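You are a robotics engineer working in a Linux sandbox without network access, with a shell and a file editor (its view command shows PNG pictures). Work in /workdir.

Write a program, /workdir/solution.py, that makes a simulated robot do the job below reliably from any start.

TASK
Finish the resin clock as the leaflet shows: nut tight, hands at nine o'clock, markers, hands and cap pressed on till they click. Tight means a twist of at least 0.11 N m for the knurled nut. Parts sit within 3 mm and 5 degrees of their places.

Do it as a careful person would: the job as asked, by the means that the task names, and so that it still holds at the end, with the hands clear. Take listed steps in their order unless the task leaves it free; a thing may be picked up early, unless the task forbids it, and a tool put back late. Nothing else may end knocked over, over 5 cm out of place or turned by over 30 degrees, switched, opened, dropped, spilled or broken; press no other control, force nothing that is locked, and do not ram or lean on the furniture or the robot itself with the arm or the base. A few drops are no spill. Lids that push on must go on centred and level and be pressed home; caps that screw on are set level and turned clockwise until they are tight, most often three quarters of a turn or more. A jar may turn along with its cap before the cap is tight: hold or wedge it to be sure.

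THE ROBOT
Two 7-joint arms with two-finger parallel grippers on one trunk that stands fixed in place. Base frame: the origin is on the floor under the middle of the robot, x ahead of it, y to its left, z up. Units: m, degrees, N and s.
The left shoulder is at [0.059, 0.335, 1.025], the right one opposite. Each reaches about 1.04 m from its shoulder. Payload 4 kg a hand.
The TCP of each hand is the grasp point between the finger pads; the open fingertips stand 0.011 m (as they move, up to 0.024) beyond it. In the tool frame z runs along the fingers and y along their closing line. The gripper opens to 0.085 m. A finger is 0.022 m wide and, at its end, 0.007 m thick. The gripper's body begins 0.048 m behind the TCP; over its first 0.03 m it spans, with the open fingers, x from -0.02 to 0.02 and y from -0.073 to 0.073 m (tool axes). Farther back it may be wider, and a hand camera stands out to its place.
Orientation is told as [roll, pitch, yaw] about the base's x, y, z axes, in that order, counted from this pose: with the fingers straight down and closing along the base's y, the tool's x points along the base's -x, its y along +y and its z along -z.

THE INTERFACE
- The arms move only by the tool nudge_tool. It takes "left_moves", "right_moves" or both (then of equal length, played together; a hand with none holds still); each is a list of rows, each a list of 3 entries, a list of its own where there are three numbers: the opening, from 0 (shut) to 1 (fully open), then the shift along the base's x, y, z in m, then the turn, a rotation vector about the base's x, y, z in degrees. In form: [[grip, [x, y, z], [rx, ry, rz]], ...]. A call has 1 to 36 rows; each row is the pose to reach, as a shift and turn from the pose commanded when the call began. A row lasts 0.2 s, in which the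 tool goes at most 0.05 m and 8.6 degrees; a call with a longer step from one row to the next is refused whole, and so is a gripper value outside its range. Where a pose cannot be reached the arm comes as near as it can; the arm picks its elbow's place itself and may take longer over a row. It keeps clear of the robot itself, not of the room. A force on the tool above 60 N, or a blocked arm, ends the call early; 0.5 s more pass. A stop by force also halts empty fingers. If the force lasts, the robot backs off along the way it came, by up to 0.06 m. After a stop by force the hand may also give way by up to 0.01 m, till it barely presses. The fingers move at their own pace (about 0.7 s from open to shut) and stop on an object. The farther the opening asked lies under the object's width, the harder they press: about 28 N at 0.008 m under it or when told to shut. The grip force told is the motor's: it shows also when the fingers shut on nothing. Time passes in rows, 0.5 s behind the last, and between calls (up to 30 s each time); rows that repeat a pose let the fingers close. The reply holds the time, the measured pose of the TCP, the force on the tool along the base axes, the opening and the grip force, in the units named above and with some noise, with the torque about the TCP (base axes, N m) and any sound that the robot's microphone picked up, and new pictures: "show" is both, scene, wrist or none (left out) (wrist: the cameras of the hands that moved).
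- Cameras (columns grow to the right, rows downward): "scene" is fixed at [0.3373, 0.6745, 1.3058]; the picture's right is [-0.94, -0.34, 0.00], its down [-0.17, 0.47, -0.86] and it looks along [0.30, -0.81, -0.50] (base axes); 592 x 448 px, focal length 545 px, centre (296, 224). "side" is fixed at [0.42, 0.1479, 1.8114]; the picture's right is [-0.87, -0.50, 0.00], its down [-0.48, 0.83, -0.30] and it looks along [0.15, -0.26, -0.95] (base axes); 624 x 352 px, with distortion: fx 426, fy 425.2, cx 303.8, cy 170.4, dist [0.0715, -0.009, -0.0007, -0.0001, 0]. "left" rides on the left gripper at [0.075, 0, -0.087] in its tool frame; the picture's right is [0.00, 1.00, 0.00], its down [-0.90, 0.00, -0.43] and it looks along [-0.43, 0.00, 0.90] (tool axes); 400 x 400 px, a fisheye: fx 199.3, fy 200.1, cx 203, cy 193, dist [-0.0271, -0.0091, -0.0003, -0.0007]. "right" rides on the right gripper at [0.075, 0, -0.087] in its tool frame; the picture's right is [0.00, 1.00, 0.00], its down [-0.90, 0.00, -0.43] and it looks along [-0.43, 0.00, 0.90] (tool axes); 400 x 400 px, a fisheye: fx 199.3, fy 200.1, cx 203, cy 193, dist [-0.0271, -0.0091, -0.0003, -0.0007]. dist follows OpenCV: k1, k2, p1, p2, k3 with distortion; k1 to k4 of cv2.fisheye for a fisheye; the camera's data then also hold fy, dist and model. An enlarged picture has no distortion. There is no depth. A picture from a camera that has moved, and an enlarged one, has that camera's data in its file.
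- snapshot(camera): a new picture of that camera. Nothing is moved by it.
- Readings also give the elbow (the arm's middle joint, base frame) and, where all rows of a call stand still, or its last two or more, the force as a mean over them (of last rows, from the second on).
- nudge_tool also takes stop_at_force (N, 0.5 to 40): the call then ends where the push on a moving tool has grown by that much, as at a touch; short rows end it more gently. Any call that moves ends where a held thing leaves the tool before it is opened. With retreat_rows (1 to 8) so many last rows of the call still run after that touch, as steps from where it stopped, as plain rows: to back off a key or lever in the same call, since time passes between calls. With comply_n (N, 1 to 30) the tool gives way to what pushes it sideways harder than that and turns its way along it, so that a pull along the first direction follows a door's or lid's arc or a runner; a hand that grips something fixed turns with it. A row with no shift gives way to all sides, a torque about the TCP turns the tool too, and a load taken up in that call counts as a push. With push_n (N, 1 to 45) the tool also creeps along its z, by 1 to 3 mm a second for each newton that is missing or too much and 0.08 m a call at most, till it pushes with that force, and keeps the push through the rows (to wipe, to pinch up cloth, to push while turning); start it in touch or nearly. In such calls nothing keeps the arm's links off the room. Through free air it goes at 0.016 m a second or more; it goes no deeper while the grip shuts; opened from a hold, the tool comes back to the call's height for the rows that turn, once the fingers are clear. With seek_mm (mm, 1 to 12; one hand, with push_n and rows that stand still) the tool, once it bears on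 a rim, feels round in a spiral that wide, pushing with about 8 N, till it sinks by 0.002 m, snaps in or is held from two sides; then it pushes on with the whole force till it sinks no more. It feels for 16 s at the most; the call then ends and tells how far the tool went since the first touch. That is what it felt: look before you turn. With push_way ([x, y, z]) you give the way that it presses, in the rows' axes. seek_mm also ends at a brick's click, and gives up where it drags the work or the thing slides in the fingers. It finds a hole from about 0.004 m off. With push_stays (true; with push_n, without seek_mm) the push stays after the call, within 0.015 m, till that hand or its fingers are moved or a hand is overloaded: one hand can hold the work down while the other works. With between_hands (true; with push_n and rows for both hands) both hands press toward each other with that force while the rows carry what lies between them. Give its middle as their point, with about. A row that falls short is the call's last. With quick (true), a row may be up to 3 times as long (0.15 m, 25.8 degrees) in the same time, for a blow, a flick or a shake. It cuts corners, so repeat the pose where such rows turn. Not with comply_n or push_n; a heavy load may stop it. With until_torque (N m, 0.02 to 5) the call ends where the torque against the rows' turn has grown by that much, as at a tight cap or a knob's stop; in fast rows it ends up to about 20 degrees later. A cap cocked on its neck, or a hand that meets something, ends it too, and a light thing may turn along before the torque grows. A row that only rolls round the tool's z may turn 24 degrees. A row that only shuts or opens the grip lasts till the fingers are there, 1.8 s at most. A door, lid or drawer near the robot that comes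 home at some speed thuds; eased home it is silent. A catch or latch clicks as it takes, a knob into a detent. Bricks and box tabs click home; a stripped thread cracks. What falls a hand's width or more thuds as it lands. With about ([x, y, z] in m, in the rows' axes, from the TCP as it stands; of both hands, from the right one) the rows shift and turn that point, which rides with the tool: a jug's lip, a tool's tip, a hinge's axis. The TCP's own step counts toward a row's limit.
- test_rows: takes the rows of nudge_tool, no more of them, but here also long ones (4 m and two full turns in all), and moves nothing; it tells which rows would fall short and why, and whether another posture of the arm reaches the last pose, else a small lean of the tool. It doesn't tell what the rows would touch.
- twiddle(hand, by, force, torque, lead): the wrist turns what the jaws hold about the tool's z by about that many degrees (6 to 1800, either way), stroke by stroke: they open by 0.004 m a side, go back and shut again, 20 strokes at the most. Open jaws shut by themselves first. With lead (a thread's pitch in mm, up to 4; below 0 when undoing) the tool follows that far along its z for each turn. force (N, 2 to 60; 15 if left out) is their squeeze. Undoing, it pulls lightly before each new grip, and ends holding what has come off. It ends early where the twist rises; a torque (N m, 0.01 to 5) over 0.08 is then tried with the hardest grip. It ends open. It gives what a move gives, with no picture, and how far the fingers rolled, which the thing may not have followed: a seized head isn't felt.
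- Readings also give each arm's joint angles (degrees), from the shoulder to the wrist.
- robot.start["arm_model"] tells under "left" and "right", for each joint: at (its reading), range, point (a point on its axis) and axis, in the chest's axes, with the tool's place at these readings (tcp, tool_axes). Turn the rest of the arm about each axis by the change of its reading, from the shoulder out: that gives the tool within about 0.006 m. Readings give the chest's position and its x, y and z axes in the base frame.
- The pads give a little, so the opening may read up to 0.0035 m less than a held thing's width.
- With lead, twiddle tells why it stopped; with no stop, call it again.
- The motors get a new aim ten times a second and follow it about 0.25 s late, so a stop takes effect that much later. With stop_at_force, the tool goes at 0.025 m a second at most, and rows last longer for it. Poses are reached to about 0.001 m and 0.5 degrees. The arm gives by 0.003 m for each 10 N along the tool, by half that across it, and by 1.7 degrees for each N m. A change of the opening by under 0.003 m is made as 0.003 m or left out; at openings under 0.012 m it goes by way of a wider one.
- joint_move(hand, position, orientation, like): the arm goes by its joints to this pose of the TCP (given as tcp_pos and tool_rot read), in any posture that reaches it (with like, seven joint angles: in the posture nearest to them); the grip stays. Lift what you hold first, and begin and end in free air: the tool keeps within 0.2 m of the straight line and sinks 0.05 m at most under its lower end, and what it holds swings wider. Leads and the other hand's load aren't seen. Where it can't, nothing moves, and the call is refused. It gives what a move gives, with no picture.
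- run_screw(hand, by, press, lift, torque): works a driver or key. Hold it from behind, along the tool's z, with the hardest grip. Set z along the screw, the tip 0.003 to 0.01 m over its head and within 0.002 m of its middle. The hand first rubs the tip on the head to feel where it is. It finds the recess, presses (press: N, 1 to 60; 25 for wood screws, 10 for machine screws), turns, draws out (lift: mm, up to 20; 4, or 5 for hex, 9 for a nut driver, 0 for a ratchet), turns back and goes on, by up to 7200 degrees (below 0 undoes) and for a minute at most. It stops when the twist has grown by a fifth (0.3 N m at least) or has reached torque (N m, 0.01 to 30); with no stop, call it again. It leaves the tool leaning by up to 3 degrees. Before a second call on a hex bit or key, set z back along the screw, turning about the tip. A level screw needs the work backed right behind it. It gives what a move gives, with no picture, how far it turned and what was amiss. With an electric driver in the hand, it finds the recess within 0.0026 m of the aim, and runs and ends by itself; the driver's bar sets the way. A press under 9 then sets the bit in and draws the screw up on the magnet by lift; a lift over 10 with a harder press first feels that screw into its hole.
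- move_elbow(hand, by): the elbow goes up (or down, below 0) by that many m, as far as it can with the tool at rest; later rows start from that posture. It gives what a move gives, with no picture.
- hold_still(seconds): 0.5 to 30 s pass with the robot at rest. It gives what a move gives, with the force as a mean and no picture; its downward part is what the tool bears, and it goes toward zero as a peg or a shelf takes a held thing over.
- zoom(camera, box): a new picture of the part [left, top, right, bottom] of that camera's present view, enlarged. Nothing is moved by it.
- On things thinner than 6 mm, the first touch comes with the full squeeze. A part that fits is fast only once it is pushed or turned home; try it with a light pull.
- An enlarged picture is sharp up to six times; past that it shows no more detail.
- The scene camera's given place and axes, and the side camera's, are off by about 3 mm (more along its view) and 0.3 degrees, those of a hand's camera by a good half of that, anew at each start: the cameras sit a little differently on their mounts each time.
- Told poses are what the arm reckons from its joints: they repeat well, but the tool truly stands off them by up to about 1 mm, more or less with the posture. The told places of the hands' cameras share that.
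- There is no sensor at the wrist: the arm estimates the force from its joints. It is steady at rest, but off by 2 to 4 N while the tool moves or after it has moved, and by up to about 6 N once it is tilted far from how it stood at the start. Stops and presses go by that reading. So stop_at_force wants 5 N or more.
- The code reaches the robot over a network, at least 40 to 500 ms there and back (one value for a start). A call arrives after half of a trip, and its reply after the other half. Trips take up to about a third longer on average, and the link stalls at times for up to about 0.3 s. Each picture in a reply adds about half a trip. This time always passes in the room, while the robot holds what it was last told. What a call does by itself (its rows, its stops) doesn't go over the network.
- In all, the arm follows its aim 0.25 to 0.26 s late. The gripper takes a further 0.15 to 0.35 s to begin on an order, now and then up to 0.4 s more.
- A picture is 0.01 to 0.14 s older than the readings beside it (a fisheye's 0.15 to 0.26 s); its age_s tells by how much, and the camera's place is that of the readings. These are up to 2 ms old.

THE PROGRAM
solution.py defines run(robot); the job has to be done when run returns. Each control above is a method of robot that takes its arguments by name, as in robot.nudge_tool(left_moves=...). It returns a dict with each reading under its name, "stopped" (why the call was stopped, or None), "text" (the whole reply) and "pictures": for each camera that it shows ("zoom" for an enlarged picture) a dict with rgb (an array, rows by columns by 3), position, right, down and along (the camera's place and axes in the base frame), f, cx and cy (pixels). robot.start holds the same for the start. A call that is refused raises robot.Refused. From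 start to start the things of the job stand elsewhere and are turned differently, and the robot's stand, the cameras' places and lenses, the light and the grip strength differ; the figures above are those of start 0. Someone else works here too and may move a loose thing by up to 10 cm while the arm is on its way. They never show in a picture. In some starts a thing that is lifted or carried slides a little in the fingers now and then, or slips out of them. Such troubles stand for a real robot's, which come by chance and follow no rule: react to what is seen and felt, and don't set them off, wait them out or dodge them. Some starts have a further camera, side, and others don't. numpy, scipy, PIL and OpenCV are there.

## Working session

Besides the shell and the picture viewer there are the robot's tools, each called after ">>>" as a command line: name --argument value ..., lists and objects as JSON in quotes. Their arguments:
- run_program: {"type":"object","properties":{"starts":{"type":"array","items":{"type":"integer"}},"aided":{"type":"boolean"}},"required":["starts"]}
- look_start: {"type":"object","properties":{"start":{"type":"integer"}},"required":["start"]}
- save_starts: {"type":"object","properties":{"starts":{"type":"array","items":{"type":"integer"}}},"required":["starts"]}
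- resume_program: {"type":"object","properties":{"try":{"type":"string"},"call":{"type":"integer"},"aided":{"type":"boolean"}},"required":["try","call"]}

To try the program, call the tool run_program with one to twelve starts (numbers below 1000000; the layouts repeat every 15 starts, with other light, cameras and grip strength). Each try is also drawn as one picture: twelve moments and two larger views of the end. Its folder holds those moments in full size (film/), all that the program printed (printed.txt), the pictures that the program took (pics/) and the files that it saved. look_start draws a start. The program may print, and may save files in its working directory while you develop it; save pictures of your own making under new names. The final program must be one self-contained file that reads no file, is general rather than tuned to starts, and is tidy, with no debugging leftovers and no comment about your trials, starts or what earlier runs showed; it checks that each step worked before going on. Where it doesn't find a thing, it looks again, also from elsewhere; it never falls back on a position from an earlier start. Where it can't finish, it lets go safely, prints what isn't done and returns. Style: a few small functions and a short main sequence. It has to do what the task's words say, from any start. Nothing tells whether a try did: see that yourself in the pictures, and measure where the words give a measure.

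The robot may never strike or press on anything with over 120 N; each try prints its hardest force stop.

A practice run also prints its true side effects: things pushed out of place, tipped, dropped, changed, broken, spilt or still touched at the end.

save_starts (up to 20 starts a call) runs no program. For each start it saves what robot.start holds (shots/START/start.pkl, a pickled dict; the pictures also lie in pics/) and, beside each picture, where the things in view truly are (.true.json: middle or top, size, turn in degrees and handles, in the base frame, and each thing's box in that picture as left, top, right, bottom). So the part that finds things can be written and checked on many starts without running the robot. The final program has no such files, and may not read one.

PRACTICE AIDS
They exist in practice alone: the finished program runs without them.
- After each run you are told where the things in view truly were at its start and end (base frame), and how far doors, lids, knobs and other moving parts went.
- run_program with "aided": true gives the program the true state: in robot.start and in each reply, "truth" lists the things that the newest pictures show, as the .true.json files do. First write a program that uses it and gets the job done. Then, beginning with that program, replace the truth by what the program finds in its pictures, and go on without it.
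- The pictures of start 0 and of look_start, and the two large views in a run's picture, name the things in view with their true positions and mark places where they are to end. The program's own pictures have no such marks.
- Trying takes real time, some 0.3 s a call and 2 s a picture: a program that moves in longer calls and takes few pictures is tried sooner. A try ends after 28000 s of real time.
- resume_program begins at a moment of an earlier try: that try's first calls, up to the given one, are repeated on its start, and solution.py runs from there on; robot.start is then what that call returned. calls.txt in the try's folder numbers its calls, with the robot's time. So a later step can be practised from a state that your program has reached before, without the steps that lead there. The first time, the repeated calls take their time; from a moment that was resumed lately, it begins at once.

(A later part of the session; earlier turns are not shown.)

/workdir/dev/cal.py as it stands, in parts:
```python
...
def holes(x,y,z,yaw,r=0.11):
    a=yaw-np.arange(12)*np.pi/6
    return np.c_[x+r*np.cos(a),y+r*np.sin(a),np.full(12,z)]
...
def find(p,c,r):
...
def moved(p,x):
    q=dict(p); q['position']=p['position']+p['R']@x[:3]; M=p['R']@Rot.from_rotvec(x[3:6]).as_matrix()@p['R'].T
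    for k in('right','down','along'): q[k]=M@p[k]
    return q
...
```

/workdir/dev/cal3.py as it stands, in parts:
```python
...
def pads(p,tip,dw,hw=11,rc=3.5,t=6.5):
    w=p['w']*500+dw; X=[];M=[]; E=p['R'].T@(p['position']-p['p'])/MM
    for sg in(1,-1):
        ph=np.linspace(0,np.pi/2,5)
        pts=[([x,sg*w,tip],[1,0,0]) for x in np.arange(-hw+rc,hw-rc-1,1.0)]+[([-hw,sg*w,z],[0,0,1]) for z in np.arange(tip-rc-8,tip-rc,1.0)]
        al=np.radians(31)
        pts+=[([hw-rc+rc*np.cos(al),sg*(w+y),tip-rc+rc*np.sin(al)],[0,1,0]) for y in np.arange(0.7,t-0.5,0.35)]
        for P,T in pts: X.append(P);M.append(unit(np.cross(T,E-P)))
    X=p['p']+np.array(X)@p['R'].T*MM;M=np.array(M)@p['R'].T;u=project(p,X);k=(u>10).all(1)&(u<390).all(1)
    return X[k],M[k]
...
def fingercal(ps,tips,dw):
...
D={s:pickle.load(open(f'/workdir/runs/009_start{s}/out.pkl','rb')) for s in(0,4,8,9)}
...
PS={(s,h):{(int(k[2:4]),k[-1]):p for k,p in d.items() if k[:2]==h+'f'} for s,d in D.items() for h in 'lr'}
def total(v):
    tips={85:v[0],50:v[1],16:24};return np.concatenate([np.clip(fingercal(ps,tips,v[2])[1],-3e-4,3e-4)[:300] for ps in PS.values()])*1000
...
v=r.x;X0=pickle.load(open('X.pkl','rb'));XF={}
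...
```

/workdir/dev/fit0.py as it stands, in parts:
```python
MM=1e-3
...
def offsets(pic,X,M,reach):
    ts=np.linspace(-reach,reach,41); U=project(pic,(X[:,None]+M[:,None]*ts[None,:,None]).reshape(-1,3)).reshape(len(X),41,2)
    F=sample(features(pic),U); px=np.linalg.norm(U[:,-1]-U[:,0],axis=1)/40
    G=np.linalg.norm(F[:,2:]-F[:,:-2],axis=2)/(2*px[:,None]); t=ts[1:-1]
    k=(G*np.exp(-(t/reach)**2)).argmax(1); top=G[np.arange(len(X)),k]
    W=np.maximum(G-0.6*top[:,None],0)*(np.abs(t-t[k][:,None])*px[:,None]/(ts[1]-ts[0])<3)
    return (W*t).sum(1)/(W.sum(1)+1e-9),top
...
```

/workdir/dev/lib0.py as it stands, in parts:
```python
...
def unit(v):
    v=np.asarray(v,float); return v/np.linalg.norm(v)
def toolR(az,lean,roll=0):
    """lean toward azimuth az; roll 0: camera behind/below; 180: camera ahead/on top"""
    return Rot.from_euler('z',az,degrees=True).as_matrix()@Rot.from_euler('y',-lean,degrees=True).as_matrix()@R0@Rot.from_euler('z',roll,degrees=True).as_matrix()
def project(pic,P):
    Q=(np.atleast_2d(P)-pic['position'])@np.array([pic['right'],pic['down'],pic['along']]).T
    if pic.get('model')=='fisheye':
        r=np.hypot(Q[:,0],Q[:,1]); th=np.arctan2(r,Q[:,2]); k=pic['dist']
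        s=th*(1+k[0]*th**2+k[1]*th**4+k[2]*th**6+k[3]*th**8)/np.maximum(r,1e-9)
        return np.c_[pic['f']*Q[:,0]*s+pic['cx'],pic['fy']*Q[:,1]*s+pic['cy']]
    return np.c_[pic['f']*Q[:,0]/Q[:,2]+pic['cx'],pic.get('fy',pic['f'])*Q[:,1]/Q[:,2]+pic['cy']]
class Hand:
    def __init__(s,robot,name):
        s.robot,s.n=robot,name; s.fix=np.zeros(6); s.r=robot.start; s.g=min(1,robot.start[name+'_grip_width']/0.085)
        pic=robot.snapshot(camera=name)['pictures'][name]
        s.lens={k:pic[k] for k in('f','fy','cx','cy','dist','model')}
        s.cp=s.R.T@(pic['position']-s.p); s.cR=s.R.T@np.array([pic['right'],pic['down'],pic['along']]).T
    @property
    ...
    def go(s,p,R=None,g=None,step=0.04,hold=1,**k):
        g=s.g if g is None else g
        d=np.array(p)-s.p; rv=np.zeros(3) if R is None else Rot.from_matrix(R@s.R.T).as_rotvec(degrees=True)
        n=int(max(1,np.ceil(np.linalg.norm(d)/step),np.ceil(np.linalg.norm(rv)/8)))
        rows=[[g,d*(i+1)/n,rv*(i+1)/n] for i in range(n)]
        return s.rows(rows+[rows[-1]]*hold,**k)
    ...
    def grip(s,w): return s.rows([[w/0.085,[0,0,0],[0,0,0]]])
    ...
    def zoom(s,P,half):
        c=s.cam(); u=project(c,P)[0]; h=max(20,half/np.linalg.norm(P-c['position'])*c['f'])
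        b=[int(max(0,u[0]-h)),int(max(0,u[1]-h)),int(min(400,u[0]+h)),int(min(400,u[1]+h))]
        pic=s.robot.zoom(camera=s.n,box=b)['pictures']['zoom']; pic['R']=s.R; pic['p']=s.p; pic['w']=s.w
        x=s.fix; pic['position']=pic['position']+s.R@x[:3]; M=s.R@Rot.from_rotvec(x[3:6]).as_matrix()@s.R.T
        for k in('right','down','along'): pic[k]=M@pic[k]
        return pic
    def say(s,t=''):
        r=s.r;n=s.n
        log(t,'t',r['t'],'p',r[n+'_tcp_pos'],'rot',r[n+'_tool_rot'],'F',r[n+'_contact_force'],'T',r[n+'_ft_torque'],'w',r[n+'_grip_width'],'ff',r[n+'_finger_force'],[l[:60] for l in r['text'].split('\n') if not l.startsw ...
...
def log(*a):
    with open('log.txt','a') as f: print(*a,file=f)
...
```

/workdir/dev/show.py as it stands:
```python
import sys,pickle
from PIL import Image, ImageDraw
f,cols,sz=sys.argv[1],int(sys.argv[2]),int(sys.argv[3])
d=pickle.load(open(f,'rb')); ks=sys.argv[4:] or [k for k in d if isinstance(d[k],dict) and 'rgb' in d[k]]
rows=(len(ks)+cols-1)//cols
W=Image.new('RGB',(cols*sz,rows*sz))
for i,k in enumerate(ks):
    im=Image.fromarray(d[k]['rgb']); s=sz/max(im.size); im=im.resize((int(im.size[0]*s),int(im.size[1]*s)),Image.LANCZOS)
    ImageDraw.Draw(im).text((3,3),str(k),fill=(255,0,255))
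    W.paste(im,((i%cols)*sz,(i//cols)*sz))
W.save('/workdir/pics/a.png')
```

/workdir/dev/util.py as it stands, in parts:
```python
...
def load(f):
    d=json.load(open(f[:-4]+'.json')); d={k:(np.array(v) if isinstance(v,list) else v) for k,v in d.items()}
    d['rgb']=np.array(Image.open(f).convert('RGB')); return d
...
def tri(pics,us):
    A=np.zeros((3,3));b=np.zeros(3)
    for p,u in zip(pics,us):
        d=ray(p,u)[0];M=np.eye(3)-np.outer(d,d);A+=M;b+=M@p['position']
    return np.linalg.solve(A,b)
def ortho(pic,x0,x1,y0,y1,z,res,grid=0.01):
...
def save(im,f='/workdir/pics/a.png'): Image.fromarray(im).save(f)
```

View /workdir/pics/a.png

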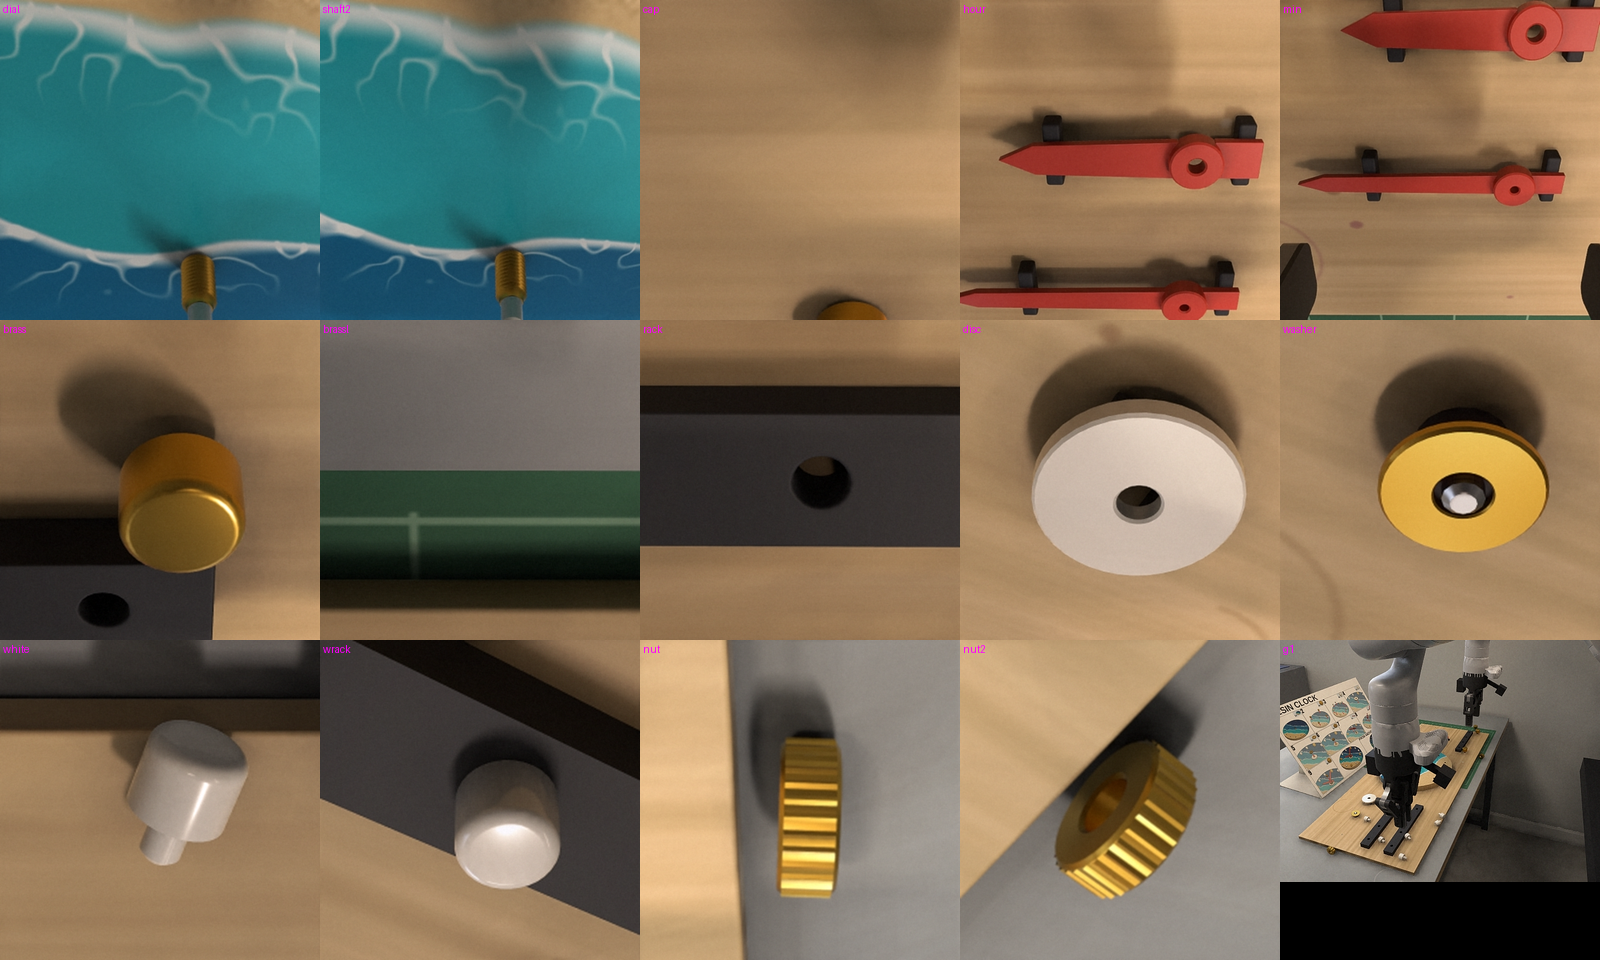

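View /workdir/start0/pics/000_scene.png

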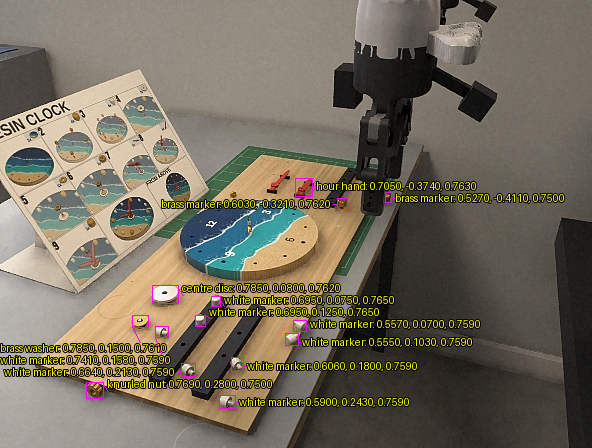

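```bash
cd /workdir && cat > dev/lay.py <<'E'
import json,glob,sys
for s in map(int,sys.argv[1:]):
    th={}
    for f in glob.glob(f'/workdir/shots/{s}/pics/*.true.json'):
        for t in json.load(open(f))['things']: th[(t['name'],tuple(t['centre']))]=t
    if not th: print(s,'none');continue
    yc=[k[1][1] for k in th if k[0]=='centre disc'][0]-0.21
    print(s,'yc %.2f'%yc,' '.join('%s(%d,%d,%d %s%s)'%(k[0][0],k[1][0]*1000,round((k[1][1]-yc)*1000),k[1][2]*1000-740,'U' if t['tilt']<20 else 'D' if t['tilt']>160 else 'L',int(t['yaw']) if 20<=t['tilt']<=160 else '') for k,t in sorted(th.items()) if k[0] in('brass marker','white marker','knurled nut')))
E
python3 dev/lay.py 0 1 2 3 4 5 6 7 8 9 10 11 12 13 14; ls shots/13 shots/13/pics; python3 -c "
import pickle
for s in range(15):
    st=pickle.load(open(f'shots/{s}/start.pkl','rb')); print(s,list(st['pictures']),end='; ')
"
```

```text
0 yc -0.13 b(527,-281,10 L78) b(599,-379,22 U) b(603,-191,22 U) b(626,-449,10 U) k(769,410,10 L-3) w(555,233,19 L-16) w(557,200,19 L84) w(590,373,19 L70) w(606,310,19 L42) w(664,343,19 L54) w(695,205,25 U) w(695,255,25 U) w(741,288,19 L72)
1 yc -0.13 b(562,-249,22 U) b(563,-189,22 U) b(589,-321,22 U) b(641,-423,10 L177) k(765,342,16 U) w(583,223,19 L23) w(630,355,25 U) w(650,181,19 L63) w(657,323,19 L-137) w(695,205,25 U) w(716,239,19 L68) w(723,366,19 L-154) w(747,289,19 L-8)
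2 yc -0.13 b(506,-238,10 D) b(575,-195,22 U) b(578,-311,22 U) b(591,-361,22 U) k(745,323,16 U) w(562,245,19 L155) w(574,425,7 L129) w(584,188,19 L-162) w(630,305,25 U) w(661,414,9 D) w(695,205,25 U) w(695,305,25 U) w(722,275,19 L170)
3 yc 0.02 b(574,-168,22 U) b(589,-371,22 U) b(601,-257,22 U) b(655,-422,10 U) k(789,423,4 D) w(536,215,9 D) w(564,282,19 L-54) w(591,238,19 L-52) w(606,378,19 L-102) w(654,411,7 L46) w(695,205,25 U) w(695,255,25 U) w(737,274,19 L-168)
4 yc -0.08 b(533,-316,10 L91) b(568,-226,22 U) b(582,-283,22 U) b(655,-176,22 U) k(785,345,16 U) w(542,217,9 D) w(584,284,19 L8) w(598,321,19 L-22) w(665,171,19 L31) w(695,205,25 U) w(695,305,25 U) w(721,251,19 L-63) w(725,358,19 L57)
5 yc -0.08 b(531,-159,10 U) b(563,-418,10 L-176) b(604,-197,22 U) b(653,-303,22 U) k(751,470,4 U) w(572,208,19 L-66) w(592,274,19 L-117) w(610,425,9 D) w(660,320,19 L0) w(695,205,25 U) w(695,255,25 U) w(749,322,19 L2) w(759,385,19 L101)
6 yc -0.18 b(557,-251,22 U) b(560,-368,22 U) b(568,-129,22 U) b(573,-323,22 U) k(757,376,16 U) w(535,136,9 D) w(580,383,19 L100) w(604,293,19 L-94) w(656,220,19 L-69) w(665,302,19 L-61) w(673,243,19 L98) w(695,205,25 U) w(695,355,25 U)
7 yc -0.18 b(507,-178,10 D) b(515,-245,10 D) b(580,-447,10 D) b(586,-302,22 U) k(780,394,16 U) w(556,294,19 L-71) w(563,357,19 L-9) w(615,155,19 L8) w(630,255,25 U) w(661,226,19 L112) w(695,205,25 U) w(730,350,19 L-26) w(739,293,19 L-136)
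8 yc -0.13 b(567,-236,22 U) b(580,-193,22 U) b(590,-321,22 U) b(630,-305,26 U) k(785,371,16 U) w(577,330,19 L84) w(580,367,19 L36) w(604,184,19 L16) w(649,261,19 L-10) w(670,449,9 D) w(695,205,25 U) w(720,263,19 L108) w(723,312,19 L-168)
9 yc -0.08 b(553,-373,22 U) b(553,-261,22 U) b(560,-336,22 U) b(607,-163,22 U) k(784,373,16 U) w(521,160,7 L139) w(540,232,10 D) w(625,419,7 L-136) w(630,305,25 U) w(660,233,19 L-14) w(669,397,19 L-169) w(695,205,25 U) w(727,284,19 L-90)
10 yc -0.13 b(560,-153,22 U) b(575,-285,22 U) b(590,-249,22 U) b(660,-351,22 L-78) k(732,346,16 U) w(563,279,19 L78) w(569,145,19 L-159) w(656,237,19 L-74) w(660,360,19 L135) w(695,205,25 U) w(695,255,25 U) w(695,355,25 U) w(722,309,19 L-76)
11 yc -0.13 b(554,-169,22 U) b(583,-265,22 U) b(589,-437,10 D) b(630,-305,26 U) k(736,343,16 U) w(534,243,7 L-83) w(540,321,9 D) w(594,204,19 L160) w(654,323,19 L19) w(657,446,9 D) w(695,205,25 U) w(695,255,25 U) w(695,305,25 U)
12 yc -0.08 b(591,-234,22 U) b(593,-277,22 U) b(629,-166,22 L2) b(633,-386,22 U) k(686,441,4 U) w(577,321,19 L-99) w(599,236,19 L-44) w(610,153,19 L-69) w(630,305,25 U) w(657,243,19 L-49) w(695,205,25 U) w(695,305,25 U) w(744,322,19 L-126)
13 none
14 yc 0.02 b(556,-325,22 U) b(575,-217,22 U) b(581,-396,22 U) b(606,-272,22 U) k(734,324,16 U) w(536,144,7 L-173) w(579,284,19 L-57) w(616,426,9 D) w(630,305,25 U) w(671,372,19 L-117) w(695,205,25 U) w(695,255,25 U) w(695,305,25 U)
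shots/13:
pics
start.pkl

shots/13/pics:
000_left.json
000_left.png
000_right.json
000_right.png
000_scene.json
000_scene.png
000_side.json
000_side.png
0 ['scene', 'right', 'left', 'side']; 1 ['scene', 'right', 'left', 'side']; 2 ['scene', 'right', 'left', 'side']; 3 ['scene', 'right', 'left', 'side']; 4 ['scene', 'right', 'left', 'side']; 5 ['scene', 'right', 'left', 'side']; 6 ['scene', 'right', 'left', 'side']; 7 ['scene', 'right', 'left', 'side']; 8 ['scene', 'right', 'left', 'side']; 9 ['scene', 'right', 'left', 'side']; 10 ['scene', 'right', 'left', 'side']; 11 ['scene', 'right', 'left', 'side']; 12 ['scene', 'right', 'left', 'side']; 13 ['scene', 'right', 'left', 'side']; 14 ['scene', 'right', 'left', 'side']; 
```

```bash
cd /workdir/dev && cat > cal4.py <<'E'
src=open('/workdir/dev/cal3.py').read()
exec(src[:src.index('def total')])
for (s,h),ps in PS.items():
    x,res=fingercal(ps,{85:10.88,50:20.73,16:24},0)
    y0={0:-0.13,4:-0.08,8:-0.13,9:-0.08}[s];obs=[]
    for i in (1,2,3,4):
        p0=D[s][f'{h}v{i}'];p=moved(p0,x-[0.0008,0,0,0,0,0])
        for j,c in enumerate(holes(0.73,y0,0.774,0,0.108)):
            o=find(p,c,0.004 if j%3==0 else 0.003)
            if o: obs.append((p0,j,o[0],i))
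    def res(v):
        H=holes(*v[6:10],0.108); return np.concatenate([project(moved(p,v),H[j])[0]-u for p,j,u,i in obs]+[(v[2:3]-x[2])*3000,v[3:6]*20])
    r=least_squares(res,np.r_[x,0.73,y0,0.774,0],loss='soft_l1',f_scale=0.2,x_scale=0.001);v=r.x
    p=obs[0][0];cp=p['R'].T@(p['position']-p['p']);tip=np.array([0,0,0.024])
    sh=lambda v:v[:3]+np.cross(v[3:6],tip-cp)
    print(s,h,np.bincount([o[3] for o in obs]),'fing',(sh(x)*1000).round(2),'roll',(sh(v)*1000).round(2),'diff',((sh(x)-sh(v))*1000).round(2),np.degrees(v[3:6]).round(2),((v[6:9]-[.73,y0,.774])*1000).round(1),np.median(abs(r.fun)).round(2))
E
python3 cal4.py
```

```text
[ 7.511e-02  3.000e-05 -8.723e-02] [-2.550e+01 -3.000e-02  8.995e+01]
[ 0.07441 -0.00043 -0.08628] [-2.549e+01 -3.000e-02  8.993e+01]
[ 0.07511 -0.      -0.08743] [-2.548e+01  1.000e-02  9.002e+01]
[ 0.07435 -0.00033 -0.08636] [-2.545e+01  3.000e-02  9.003e+01]
0 l [0 3 7 0 7] fing [ 1.04 -0.14  0.78] roll [ 0.54 -0.09  0.77] diff [ 0.5  -0.05  0.01] [ 0.03 -0.02  0.17] [ 0.4  0.3 -0.2] 0.04
0 r [ 0  6  9  1 10] fing [ 2.14 -1.68  0.41] roll [ 1.07 -1.78  0.26] diff [1.07 0.09 0.14] [ 0.23 -0.11  0.68] [-1.3  0.3 -0.3] 0.12
4 l [ 0  5  8  0 11] fing [ 2.78 -0.36 -0.71] roll [ 2.59 -0.16 -0.65] diff [ 0.19 -0.2  -0.06] [-0.38  0.03 -0.66] [0.3 0.4 0.6] 0.1
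4 r [ 0  6 10  1 10] fing [ 1.18  1.67 -2.76] roll [-0.02  1.84 -2.83] diff [ 1.2  -0.17  0.07] [ 0.07 -0.04 -0.75] [-2.5  0.8 -1.5] 0.1
8 l [0 4 6 0 9] fing [ 2.51 -0.75 -1.35] roll [ 2.13 -0.64 -1.44] diff [ 0.38 -0.11  0.09] [-0.18 -0.07 -0.52] [ 0.3  0.3 -0.4] 0.1
8 r [ 0  5  8  0 10] fing [ 0.87 -0.36 -1.66] roll [-0.47 -0.06 -1.56] diff [ 1.34 -0.3  -0.1 ] [0.15 0.1  0.34] [-0.4 -1.6 -0.7] 0.06
9 l [0 5 7 0 9] fing [ 1.2  -2.1   0.54] roll [ 0.3  -1.69  1.02] diff [ 0.91 -0.41 -0.48] [ 0.22  0.36 -0.02] [ 0.1 -0.3 -1. ] 0.12
9 r [ 0  6 10  1 11] fing [1.53 0.12 1.93] roll [0.01 0.37 2.08] diff [ 1.52 -0.25 -0.15] [-0.02  0.14  0.12] [-0.8 -0.7 -1. ] 0.11
```

```bash
cd /workdir/dev && cat > cal5.py <<'E'
from util import *
for s in (0,4):
  d=pickle.load(open(f'/workdir/runs/009_start{s}/out.pkl','rb'))
  for h in 'lr':
    A=[];b=[]
    for k,p in d.items():
        if k[0]==h:
            if s==0 and k[1]=='v': print(k,(p['R'].T@(p['position']-p['p'])*1000).round(1))
            A.append(np.c_[p['R'],np.eye(3)]);b.append(p['position']-p['p'])
    x,r,*_=np.linalg.lstsq(np.vstack(A),np.concatenate(b),rcond=None);print(s,h,(x*1000).round(2),(np.vstack(A)@x-np.concatenate(b)).std()*1000)
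E
python3 cal5.py; cat /workdir/start0/pics/000_right.json | head -c 900; python3 -c "
import pickle,numpy as np
from scipy.spatial.transform import Rotation as Rot
for s in range(15):
    st=pickle.load(open(f'/workdir/shots/{s}/start.pkl','rb'))
    o=[]
    for h in('left','right'):
        R=Rot.from_euler('xyz',st[h+'_tool_rot'],degrees=True).as_matrix()@np.diag([-1,1,-1])
        o.append((R.T@(np.array(st['pictures'][h]['position'])-st[h+'_tcp_pos'])*1000).round(1))
    print(s,*o)
"
```

```text
lv0 [ 75.3  -0.2 -87.6]
lv1 [ 75.2   0.  -87.1]
lv2 [ 75.   -0.2 -87.4]
lv3 [ 74.8   0.1 -87.1]
lv4 [ 75.    0.1 -87.2]
lv5 [ 74.9  -0.2 -87. ]
lv6 [ 75.2   0.2 -87.4]
lv7 [ 75.1  -0.4 -86.9]
lv8 [ 75.2   0.1 -87.2]
0 l [ 7.504e+01  1.000e-02 -8.723e+01  1.000e-01 -7.000e-02  3.000e-02] 0.15708743400138828
rv0 [ 73.9  -0.  -86.2]
rv1 [ 75.5  -1.3 -86.2]
rv2 [ 76.2  -0.3 -86.1]
rv3 [ 74.2  -0.7 -86.3]
rv4 [ 74.7   0.8 -86. ]
rv5 [ 73.6  -0.6 -86.9]
rv6 [ 74.3  -0.7 -86.6]
rv7 [ 74.   -1.3 -86.7]
rv8 [ 73.7  -0.4 -86.4]
0 r [ 75.1   -0.13 -87.4   -0.82   0.21  -1.34] 0.1542321224565532
4 l [ 7.507e+01  0.000e+00 -8.745e+01  7.000e-02 -2.000e-02 -1.000e-02] 0.12325874694957663
4 r [ 7.500e+01 -1.400e-01 -8.714e+01 -8.300e-01  2.000e-02 -9.900e-01] 0.1379378735219436
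{"position": [0.3811, -0.2935, 1.1513], "right": [-0.0036, 1.0, -0.0008], "down": [0.9019, 0.0036, 0.432], "along": [0.432, 0.0008, -0.9019], "f": 199.3, "cx": 203.0, "cy": 193.0, "fy": 200.1, "dist": [-0.0271, -0.0091, -0.0003, -0.0007], "model": "fisheye", "age_s": 0.192}0 [ 74.7  -0.1 -87.5] [ 76.1  -0.  -86. ]
1 [ 74.9   0.  -87.4] [ 74.5   0.2 -86.5]
2 [ 75.    0.1 -87.3] [ 75.4   0.3 -86.4]
3 [ 75.    0.  -87.2] [ 74.9   0.5 -86.5]
4 [ 75.1   0.  -87.3] [ 76.    0.  -85.9]
5 [ 75.4   0.1 -87.1] [ 75.3  -0.3 -86.5]
6 [ 75.    0.1 -87.3] [ 74.8   0.6 -86.1]
7 [ 75.4   0.  -87.4] [ 75.7   0.4 -86.5]
8 [ 74.9   0.3 -87.3] [ 75.5  -0.4 -86. ]
9 [ 74.8  -0.1 -87.3] [ 76.   -0.  -85.9]
10 [ 75.2  -0.2 -87.5] [ 75.5   0.3 -86.5]
11 [ 75.    0.4 -87.2] [ 74.9   0.8 -86.5]
12 [ 75.1   0.2 -87.3] [ 74.2  -0.3 -86.1]
13 [ 75.   -0.1 -87.1] [ 74.9  -0.3 -86.4]
14 [ 75.2  -0.2 -87.3] [ 75.9  -0.1 -86.2]
```

```bash
cd /workdir
python3 - <<'E'
s=open('dev/lib0.py').read()
s=s.replace("""s.cp=s.R.T@(pic['position']-s.p); s.cR=s.R.T@np.array([pic['right'],pic['down'],pic['along']]).T""","""s.cp=np.array([0.07505,0,-0.0873]); s.cR=Rot.from_euler('xyz',[-25.48,0,90],degrees=True).as_matrix()""")
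s=s.replace("""pic['R']=s.R; pic['p']=s.p; pic['w']=s.w
        x=s.fix; pic['position']=pic['position']+s.R@x[:3]; M=s.R@Rot.from_rotvec(x[3:6]).as_matrix()@s.R.T
        for k in('right','down','along'): pic[k]=M@pic[k]
        return pic""","""pic['p']=s.p; pic['w']=s.w
        return s.place(pic)""")
s=s.replace("""    def say(s""","""    def place(s,pic):
        C=np.array([pic['right'],pic['down'],pic['along']]).T
        R=Rot.from_matrix(s.R).as_matrix()
        pic['R']=R; pic['position']=s.p+R@(s.cp+s.fix[:3]); return pic
    def say(s""")
open('dev/lib0.py','w').write(s)
import pickle,numpy as np
d=pickle.load(open('runs/009_start0/out.pkl','rb'))
for k in('lf85_0','lf85_1','lf16_0','lv1'):
    p=d[k];print({a:(np.round(b,4) if a!='rgb' else b.shape) for a,b in p.items() if not isinstance(b,str)})
E
```

```text
{'position': array([0.6559, 0.03  , 0.9175]), 'right': array([ 7.0e-04, -1.0e+00,  3.5e-03]), 'down': array([-0.9012,  0.001 ,  0.4332]), 'along': array([-0.4332, -0.0034, -0.9012]), 'f': np.float64(958.1), 'cx': np.float64(560.3), 'cy': np.float64(-8.2), 'age_s': np.float64(0.187), 'rgb': (400, 400, 3), 'R': array([[ 1.    ,  0.    , -0.0035],
       [-0.    , -1.    , -0.0035],
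       [-0.0035,  0.0035, -1.    ]]), 'p': array([0.5805, 0.0299, 0.8306]), 'w': np.float64(0.0851)}
{'position': array([0.6559, 0.03  , 0.9175]), 'right': array([ 7.0e-04, -1.0e+00,  3.5e-03]), 'down': array([-0.9012,  0.001 ,  0.4332]), 'along': array([-0.4332, -0.0034, -0.9012]), 'f': np.float64(978.5), 'cx': np.float64(-158.9), 'cy': np.float64(-11.7), 'age_s': np.float64(0.215), 'rgb': (400, 400, 3), 'R': array([[ 1.    ,  0.    , -0.0035],
       [-0.    , -1.    , -0.0035],
       [-0.0035,  0.0035, -1.    ]]), 'p': array([0.5805, 0.0299, 0.8306]), 'w': np.float64(0.0851)}
{'position': array([0.6559, 0.03  , 0.9175]), 'right': array([ 7.0e-04, -1.0e+00,  3.5e-03]), 'down': array([-0.9012,  0.001 ,  0.4333]), 'along': array([-0.4333, -0.0034, -0.9012]), 'f': np.float64(1054.6), 'cx': np.float64(202.6), 'cy': np.float64(-18.6), 'age_s': np.float64(0.195), 'rgb': (400, 400, 3), 'R': array([[ 1.    ,  0.    , -0.0035],
       [-0.    , -1.    , -0.0035],
       [-0.0035,  0.0035, -1.    ]]), 'p': array([0.5804, 0.0299, 0.8305]), 'w': np.float64(0.0164)}
{'position': array([ 0.6359, -0.1551,  0.9862]), 'right': array([-0.9861,  0.0016, -0.1664]), 'down': array([-0.0703,  0.9022,  0.4254]), 'along': array([ 0.1508,  0.4312, -0.8896]), 'f': np.float64(156.0), 'cx': np.float64(334.4), 'cy': np.float64(334.4), 'age_s': np.float64(0.195), 'rgb': (400, 400, 3), 'R': array([[-3.500e-03, -9.860e-01,  1.668e-01],
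       [-1.000e+00,  3.400e-03, -6.000e-04],
       [ 0.000e+00, -1.668e-01, -9.860e-01]]), 'p': array([ 0.6507, -0.08  ,  0.9003]), 'w': np.float64(0.0851)}
```

```bash
cd /workdir && python3 - <<'E'
s=open('dev/lib0.py').read()
s=s.replace("s.cR=Rot.from_euler('xyz',[-25.48,0,90],degrees=True).as_matrix()","a=np.radians(25.48); s.cR=np.array([[0,1,0],[-np.cos(a),0,-np.sin(a)],[-np.sin(a),0,np.cos(a)]]).T")
s=s.replace("R=Rot.from_matrix(s.R).as_matrix()\n","R=Rot.from_matrix(C@s.cR.T).as_matrix()\n")
open('dev/lib0.py','w').write(s)
E
cat >> dev/fit0.py <<'E'
def pads(p,tip,hw=11,rc=2.2,t=6.5):
    w=p['w']*500; X=[];M=[]; E=p['R'].T@(p['position']-p['p'])/MM
    for sg in(1,-1):
        pts=[([x,sg*w,tip],[1,0,0]) for x in np.arange(-7.5,6.5,1.0)]+[([-hw,sg*w,z],[0,0,1]) for z in np.arange(tip-11.5,tip-3.5,1.0)]
        al=np.radians(31)
        pts+=[([hw-rc+rc*np.cos(al),sg*(w+y),tip-rc+rc*np.sin(al)],[0,1,0]) for y in np.arange(0.7,t-0.5,0.35)]
        for P,T in pts: X.append(P);M.append(unit(np.cross(T,E-P)))
    X=p['p']+np.array(X)@p['R'].T*MM;M=np.array(M)@p['R'].T;u=project(p,X);k=(u>10).all(1)&(u<390).all(1)
    return X[k],M[k]
def calibrate(H):
    ps=[]
    for w,tip in((0.085,10.88),(0.05,20.73),(0.016,24)):
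        H.grip(w);H.r=H.robot.hold_still(seconds=0.5)
        for y in([-1,1] if w>0.03 else [0]): ps.append((H.zoom(H.p+H.R@[0,y*w/2,0.012],0.022),tip))
    x=np.zeros(3)
    for reach in(4,3,1.5,0.7,0.5):
        J=[];r=[]
        for p,tip in ps:
            q=dict(p,position=p['position']+p['R']@x);X,M=pads(q,tip);d,s=offsets(q,X,M,reach*MM);J.append(-M@p['R']);r.append(d)
        J=np.vstack(J);r=np.concatenate(r);y=np.zeros(3)
        for i in range(5):
            w=1/(1+((r-J@y)/(0.25*reach*MM))**2);y=np.linalg.solve((J.T*w)@J,J.T@(w*r))
        x=x+y
    H.fix[:3]=x;log('cal',H.n,x*1000,np.median(abs(r-J@y))*1000)
E
cat > dev/e.py <<'E'
def run(robot):
    L,R=Hand(robot,'left'),Hand(robot,'right')
    out={}
    disc=[t for t in robot.start['truth'] if t['name']=='centre disc'][0]['centre']
    yc=disc[1]-0.21;C=np.array([0.73,yc,0.774])
    L.go([0.45,0.42,1.05])
    R.go([0.6,yc-0.2,0.92],toolR(0,0,90));R.go([0.58,yc-0.16,0.83],toolR(0,0,180));calibrate(R);R.grip(0.085)
    R.go([0.65,yc-0.1,0.88],toolR(0,10,90));R.go([0.70,yc,0.86],toolR(0,20,10))
    for i,(x,z,lean) in enumerate([(0.73,0.85,20),(0.745,0.835,45),(0.75,0.825,55)]):
        R.go([x,yc,z],toolR(0,lean,10));R.say('s');out['s%d'%i]=R.zoom(C+[0,0,0.018],0.022)
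    R.go([0.70,yc-0.1,0.88],toolR(0,30,10))
    for n,P,h in(('hour',[0.705,yc-0.22,0.765],0.025),('hourw',[0.705,yc-0.24,0.765],0.055),('min',[0.77,yc-0.22,0.765],0.025),('minw',[0.77,yc-0.255,0.765],0.07),('cap',[0.84,yc-0.155,0.758],0.02)):
        P=np.array(P)
        for i,(lean,dx,dz) in enumerate([(30,0.0,0.05),(50,0.0,0.05)]):
            R.go(P+[dx,0,dz],toolR(0,lean,10));R.say(n);out[n+str(i)]=R.zoom(P,h)
    R.go([0.70,yc-0.155,0.88],toolR(0,30,10));R.go([0.75,yc-0.155,0.86],toolR(0,30,95));R.go([0.81,yc-0.155,0.81],toolR(0,35,180));out['capt']=R.zoom(np.array([0.84,yc-0.155,0.758]),0.02)
    pickle.dump(out,open('out.pkl','wb'))
E
cat dev/lib0.py dev/fit0.py dev/e.py > solution.py
```

```text
(no output)
```

>>> run_program --starts '[1]' --aided true

```text
start 1: the program ran to its end; ended at 68 s after 50 calls; force stops 0; side effects: none; picture: runs/010_start1/film.png
truly, at the start (base frame, m): centre disc middle [0.785, 0.08, 0.762], turned -90.0 degrees; brass washer middle [0.785, 0.15, 0.761], turned -90.0 degrees; brass marker middle [0.641, -0.553, 0.75], turned 177.0 degrees; brass marker middle [0.589, -0.451, 0.762], turned 115.0 degrees; brass marker middle [0.562, -0.379, 0.762], turned -127.0 degrees; brass marker middle [0.563, -0.319, 0.762], turned 143.0 degrees; white marker middle [0.695, 0.075, 0.765], turned -90.0 degrees; white marker middle [0.716, 0.109, 0.759], turned 68.0 degrees; white marker middle [0.747, 0.159, 0.759], turned -8.0 degrees; white marker middle [0.723, 0.236, 0.759], turned -154.0 degrees; white marker middle [0.65, 0.051, 0.759], turned 63.0 degrees; white marker middle [0.583, 0.093, 0.759], turned 23.0 degrees; white marker middle [0.657, 0.193, 0.759], turned -137.0 degrees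; white marker middle [0.63, 0.225, 0.765], turned -90.0 degrees; knurled nut middle [0.765, 0.212, 0.756], turned 146.0 degrees; hour hand middle [0.705, -0.374, 0.763], turned 90.0 degrees
truly, at the end (base frame, m): centre disc middle [0.785, 0.08, 0.762], turned -90.0 degrees; brass washer middle [0.785, 0.15, 0.761], turned -90.0 degrees; brass marker middle [0.641, -0.553, 0.75], turned 177.0 degrees; brass marker middle [0.589, -0.451, 0.762], turned 115.0 degrees; brass marker middle [0.562, -0.379, 0.762], turned -127.0 degrees; brass marker middle [0.573, -0.258, 0.761], turned 151.0 degrees; white marker middle [0.695, 0.075, 0.765], turned -90.0 degrees; white marker middle [0.719, 0.108, 0.759], turned -16.0 degrees; white marker middle [0.747, 0.162, 0.759], turned 76.0 degrees; white marker middle [0.724, 0.233, 0.759], turned -70.0 degrees; white marker middle [0.653, 0.05, 0.759], turned -21.0 degrees; white marker middle [0.584, 0.09, 0.759], turned -61.0 degrees; white marker middle [0.658, 0.191, 0.759], turned -53.0 degrees; white marker middle [0.63, 0.225, 0.765], turned -90.0 degrees; knurled nut middle [0.765, 0.212, 0.756], turned 146.0 degrees; hour hand middle [0.705, -0.374, 0.763], turned 90.0 degrees
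```

```bash
cd /workdir && cut -c1-200 runs/010_start1/log.txt && python3 dev/show.py runs/010_start1/out.pkl 5 380
```

```text
cal right [ 1.12887847  0.47253816 -4.54520835] 0.044802214990950225
s t 26.9 p [0.7291, -0.1301, 0.8497] rot [3.7, -19.7, -10.8] F [0.0, 0.5, -1.3] T [-0.16, -0.07, 0.11] w 0.0853 ff 0.0 []
s t 29.2 p [0.7454, -0.1299, 0.8352] rot [9.6, -44.1, -13.7] F [0.3, 1.2, -0.2] T [-0.06, 0.02, 0.19] w 0.0853 ff 0.1 []
s t 30.9 p [0.7504, -0.13, 0.8256] rot [14.3, -53.7, -17.4] F [1.6, 1.3, 0.0] T [0.01, 0.14, -0.07] w 0.0853 ff 0.0 []
hour t 35.4 p [0.7051, -0.3503, 0.8151] rot [5.5, -29.6, -11.1] F [-0.1, 1.1, 0.6] T [-0.09, 0.17, 0.03] w 0.0853 ff 0.1 []
hour t 38.0 p [0.7045, -0.3495, 0.815] rot [11.8, -49.0, -15.5] F [1.0, 1.0, -0.9] T [-0.11, 0.1, 0.11] w 0.0853 ff 0.0 []
hourw t 40.4 p [0.7052, -0.3701, 0.8151] rot [5.7, -29.3, -11.5] F [0.6, -0.1, -0.3] T [0.0, 0.12, 0.1] w 0.0853 ff 0.1 []
hourw t 43.0 p [0.7048, -0.3699, 0.8156] rot [11.7, -49.2, -15.1] F [0.5, 1.1, -1.0] T [-0.16, 0.15, 0.01] w 0.0853 ff 0.1 []
min t 46.0 p [0.7706, -0.3503, 0.8144] rot [5.7, -29.5, -11.8] F [0.3, 0.4, 0.9] T [-0.06, 0.06, 0.07] w 0.0853 ff 0.1 []
min t 48.9 p [0.7694, -0.3499, 0.8151] rot [11.3, -48.7, -15.2] F [0.7, 2.3, -0.4] T [-0.13, 0.2, -0.15] w 0.0853 ff 0.1 []
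minw t 51.5 p [0.77, -0.3844, 0.8149] rot [5.9, -29.5, -11.3] F [-0.3, 2.7, 0.6] T [-0.31, 0.14, -0.07] w 0.0853 ff 0.0 []
minw t 54.2 p [0.7706, -0.3859, 0.816] rot [12.3, -49.0, -15.9] F [-0.2, 1.5, -0.7] T [-0.16, -0.09, -0.07] w 0.0853 ff 0.2 []
cap t 57.1 p [0.8393, -0.2841, 0.8068] rot [5.1, -29.5, -11.1] F [0.2, 1.3, 0.0] T [-0.16, -0.05, 0.02] w 0.0853 ff 0.0 []
cap t 59.6 p [0.8398, -0.2858, 0.8087] rot [12.1, -48.8, -15.8] F [1.1, 2.2, 0.6] T [-0.15, 0.24, -0.16] w 0.0853 ff 0.1 []
```

View /workdir/pics/a.png

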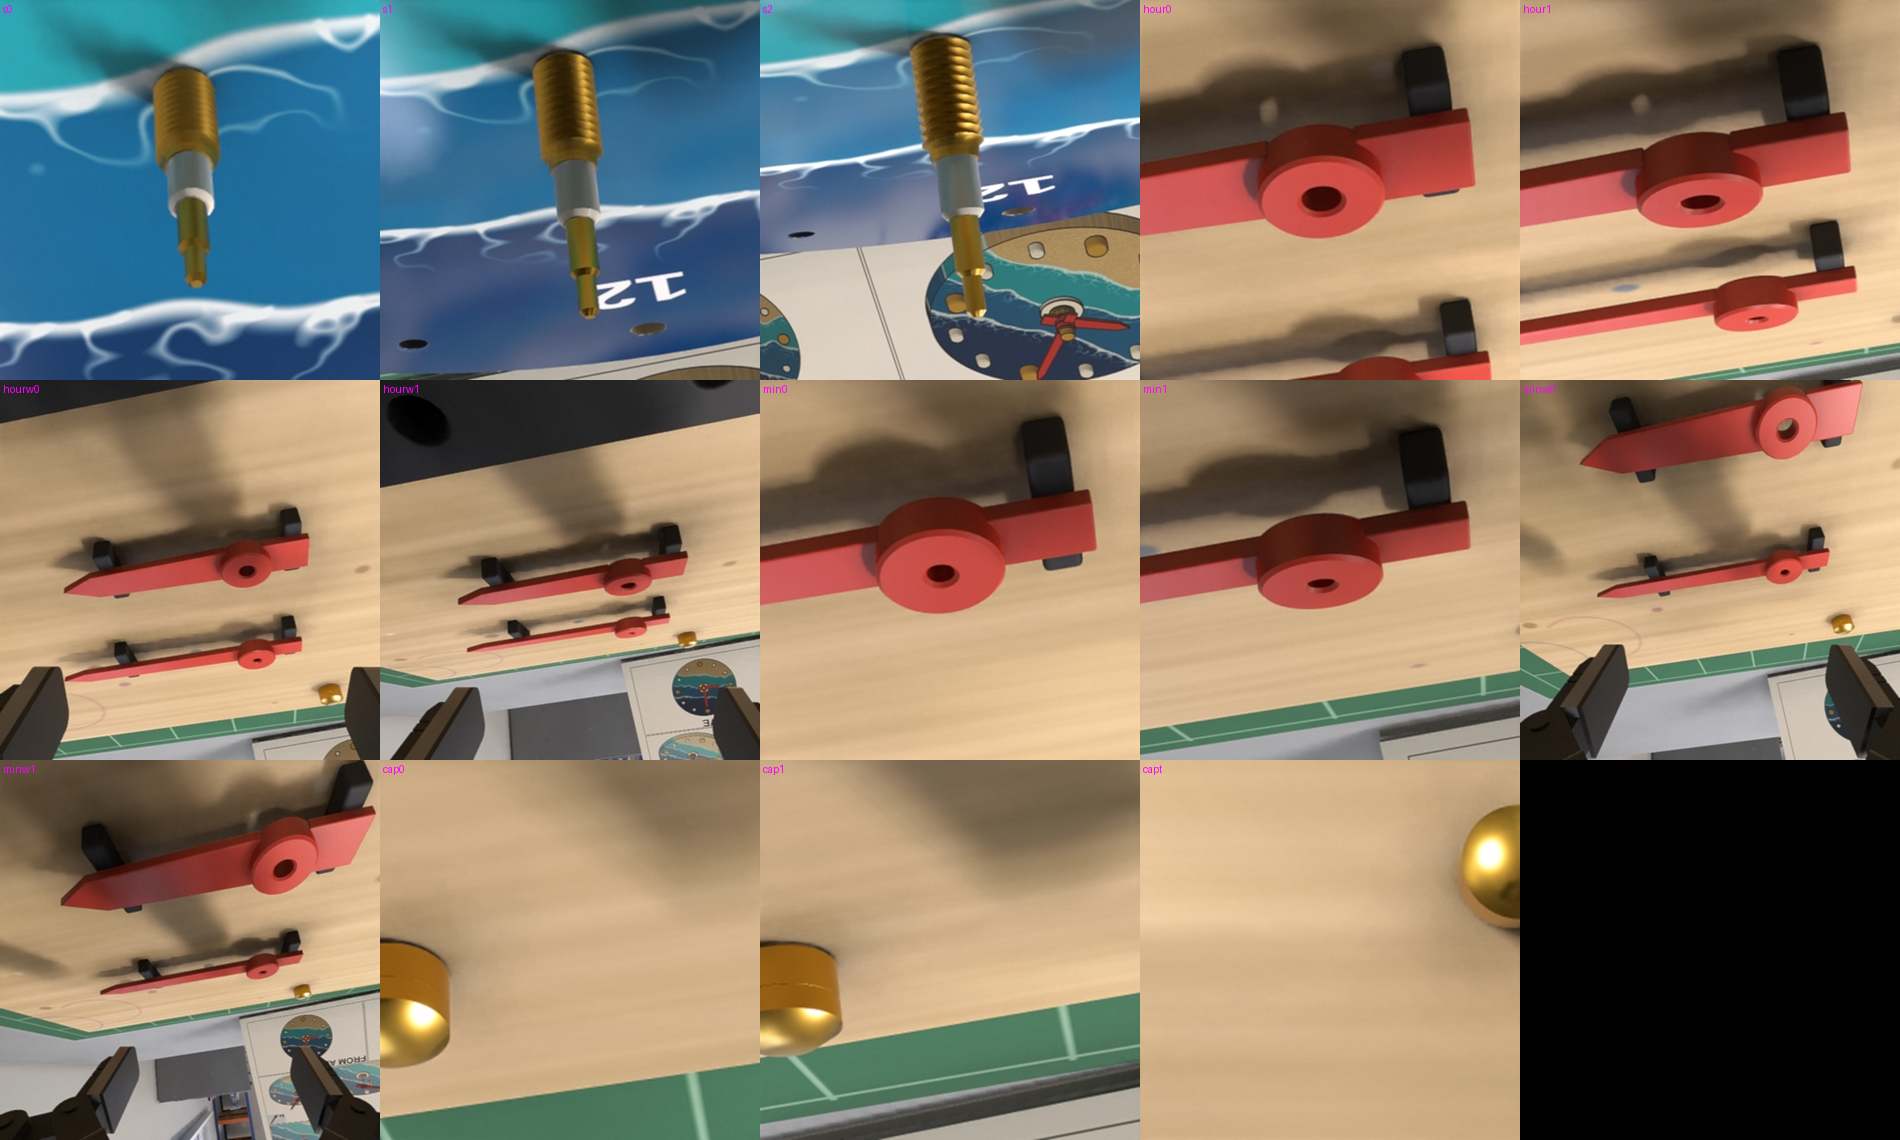

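```bash
cd /workdir/dev && cat > m.py <<'E'
from util import *
d=pickle.load(open('../runs/010_start1/out.pkl','rb'))
def side(p,c,hw,z0,z1,res=0.00007):
    v=p['position']-c;v[2]=0;e=np.cross([0,0,1],unit(v))
    Z,S=np.meshgrid(np.arange(z1,z0,-res),np.arange(-hw,hw,res),indexing='ij')
    P=np.array([c[0],c[1],0])+S[...,None]*e+Z[...,None]*[0,0,1]
    u=project(p,P.reshape(-1,3)).astype(np.float32).reshape(*Z.shape,2);im=cv2.remap(p['rgb'],u[...,0],u[...,1],cv2.INTER_CUBIC)
    for z in np.arange(np.ceil(z0*1000),z1*1000):
        r=int(round((z1-z/1000)/res));cv2.line(im,(0,r),(14 if z%5==0 else 6,r),(255,0,255))
        if z%5==0:cv2.putText(im,'%d'%z,(16,r+4),0,0.4,(255,0,255))
    for s in range(-int(hw*1000),int(hw*1000)+1):
        q=int(round((s/1000+hw)/res));cv2.line(im,(q,0),(q,14 if s%5==0 else 6),(255,0,255))
    return im
k=400/380
print(tri([d['s0'],d['s1'],d['s2']],np.array([[196,281],[209,313],[215,313]])*k))
print('hour',tri([d['hour0'],d['hour1']],np.array([[182,198],[181,202]])*k),'min',tri([d['min0'],d['min1']],np.array([[181,193],[183,204]])*k))
cap=tri([d['minw0'],d['minw1'],d['hourw0'],d['hourw1']],np.array([[322,243],[303,232],[331,315],[307,259]])*k);print('cap',cap)
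c=np.array([0.73,-0.13,0.78])
ims=[side(d['s2'],c,0.012,0.770,0.818),side(d['cap1'],cap,0.014,0.745,0.793),side(d['hour1'],np.array([0.705,-0.35,0.76]),0.016,0.745,0.793),side(d['min1'],np.array([0.77,-0.35,0.76]),0.016,0.745,0.793)]
h=min(i.shape[0] for i in ims);a=np.hstack([i[:h] for i in ims])
b=np.hstack([ortho(d['hourw0'],0.69,0.72,-0.425,-0.32,0.762,0.00013),ortho(d['minw0'],0.755,0.785,-0.455,-0.32,0.762,0.00013)][:2])
W=max(a.shape[1],b.shape[1]);save(np.vstack([np.pad(x,((0,0),(0,W-x.shape[1]),(0,0))) for x in(a,b)]))
E
python3 m.py
```

```text
[ 0.72978133 -0.12984978  0.80794812]
hour [ 0.70540958 -0.35161307  0.76483866] min [ 0.76874852 -0.35138332  0.76596836]
cap [ 0.84533307 -0.30843465  0.75723079]
```

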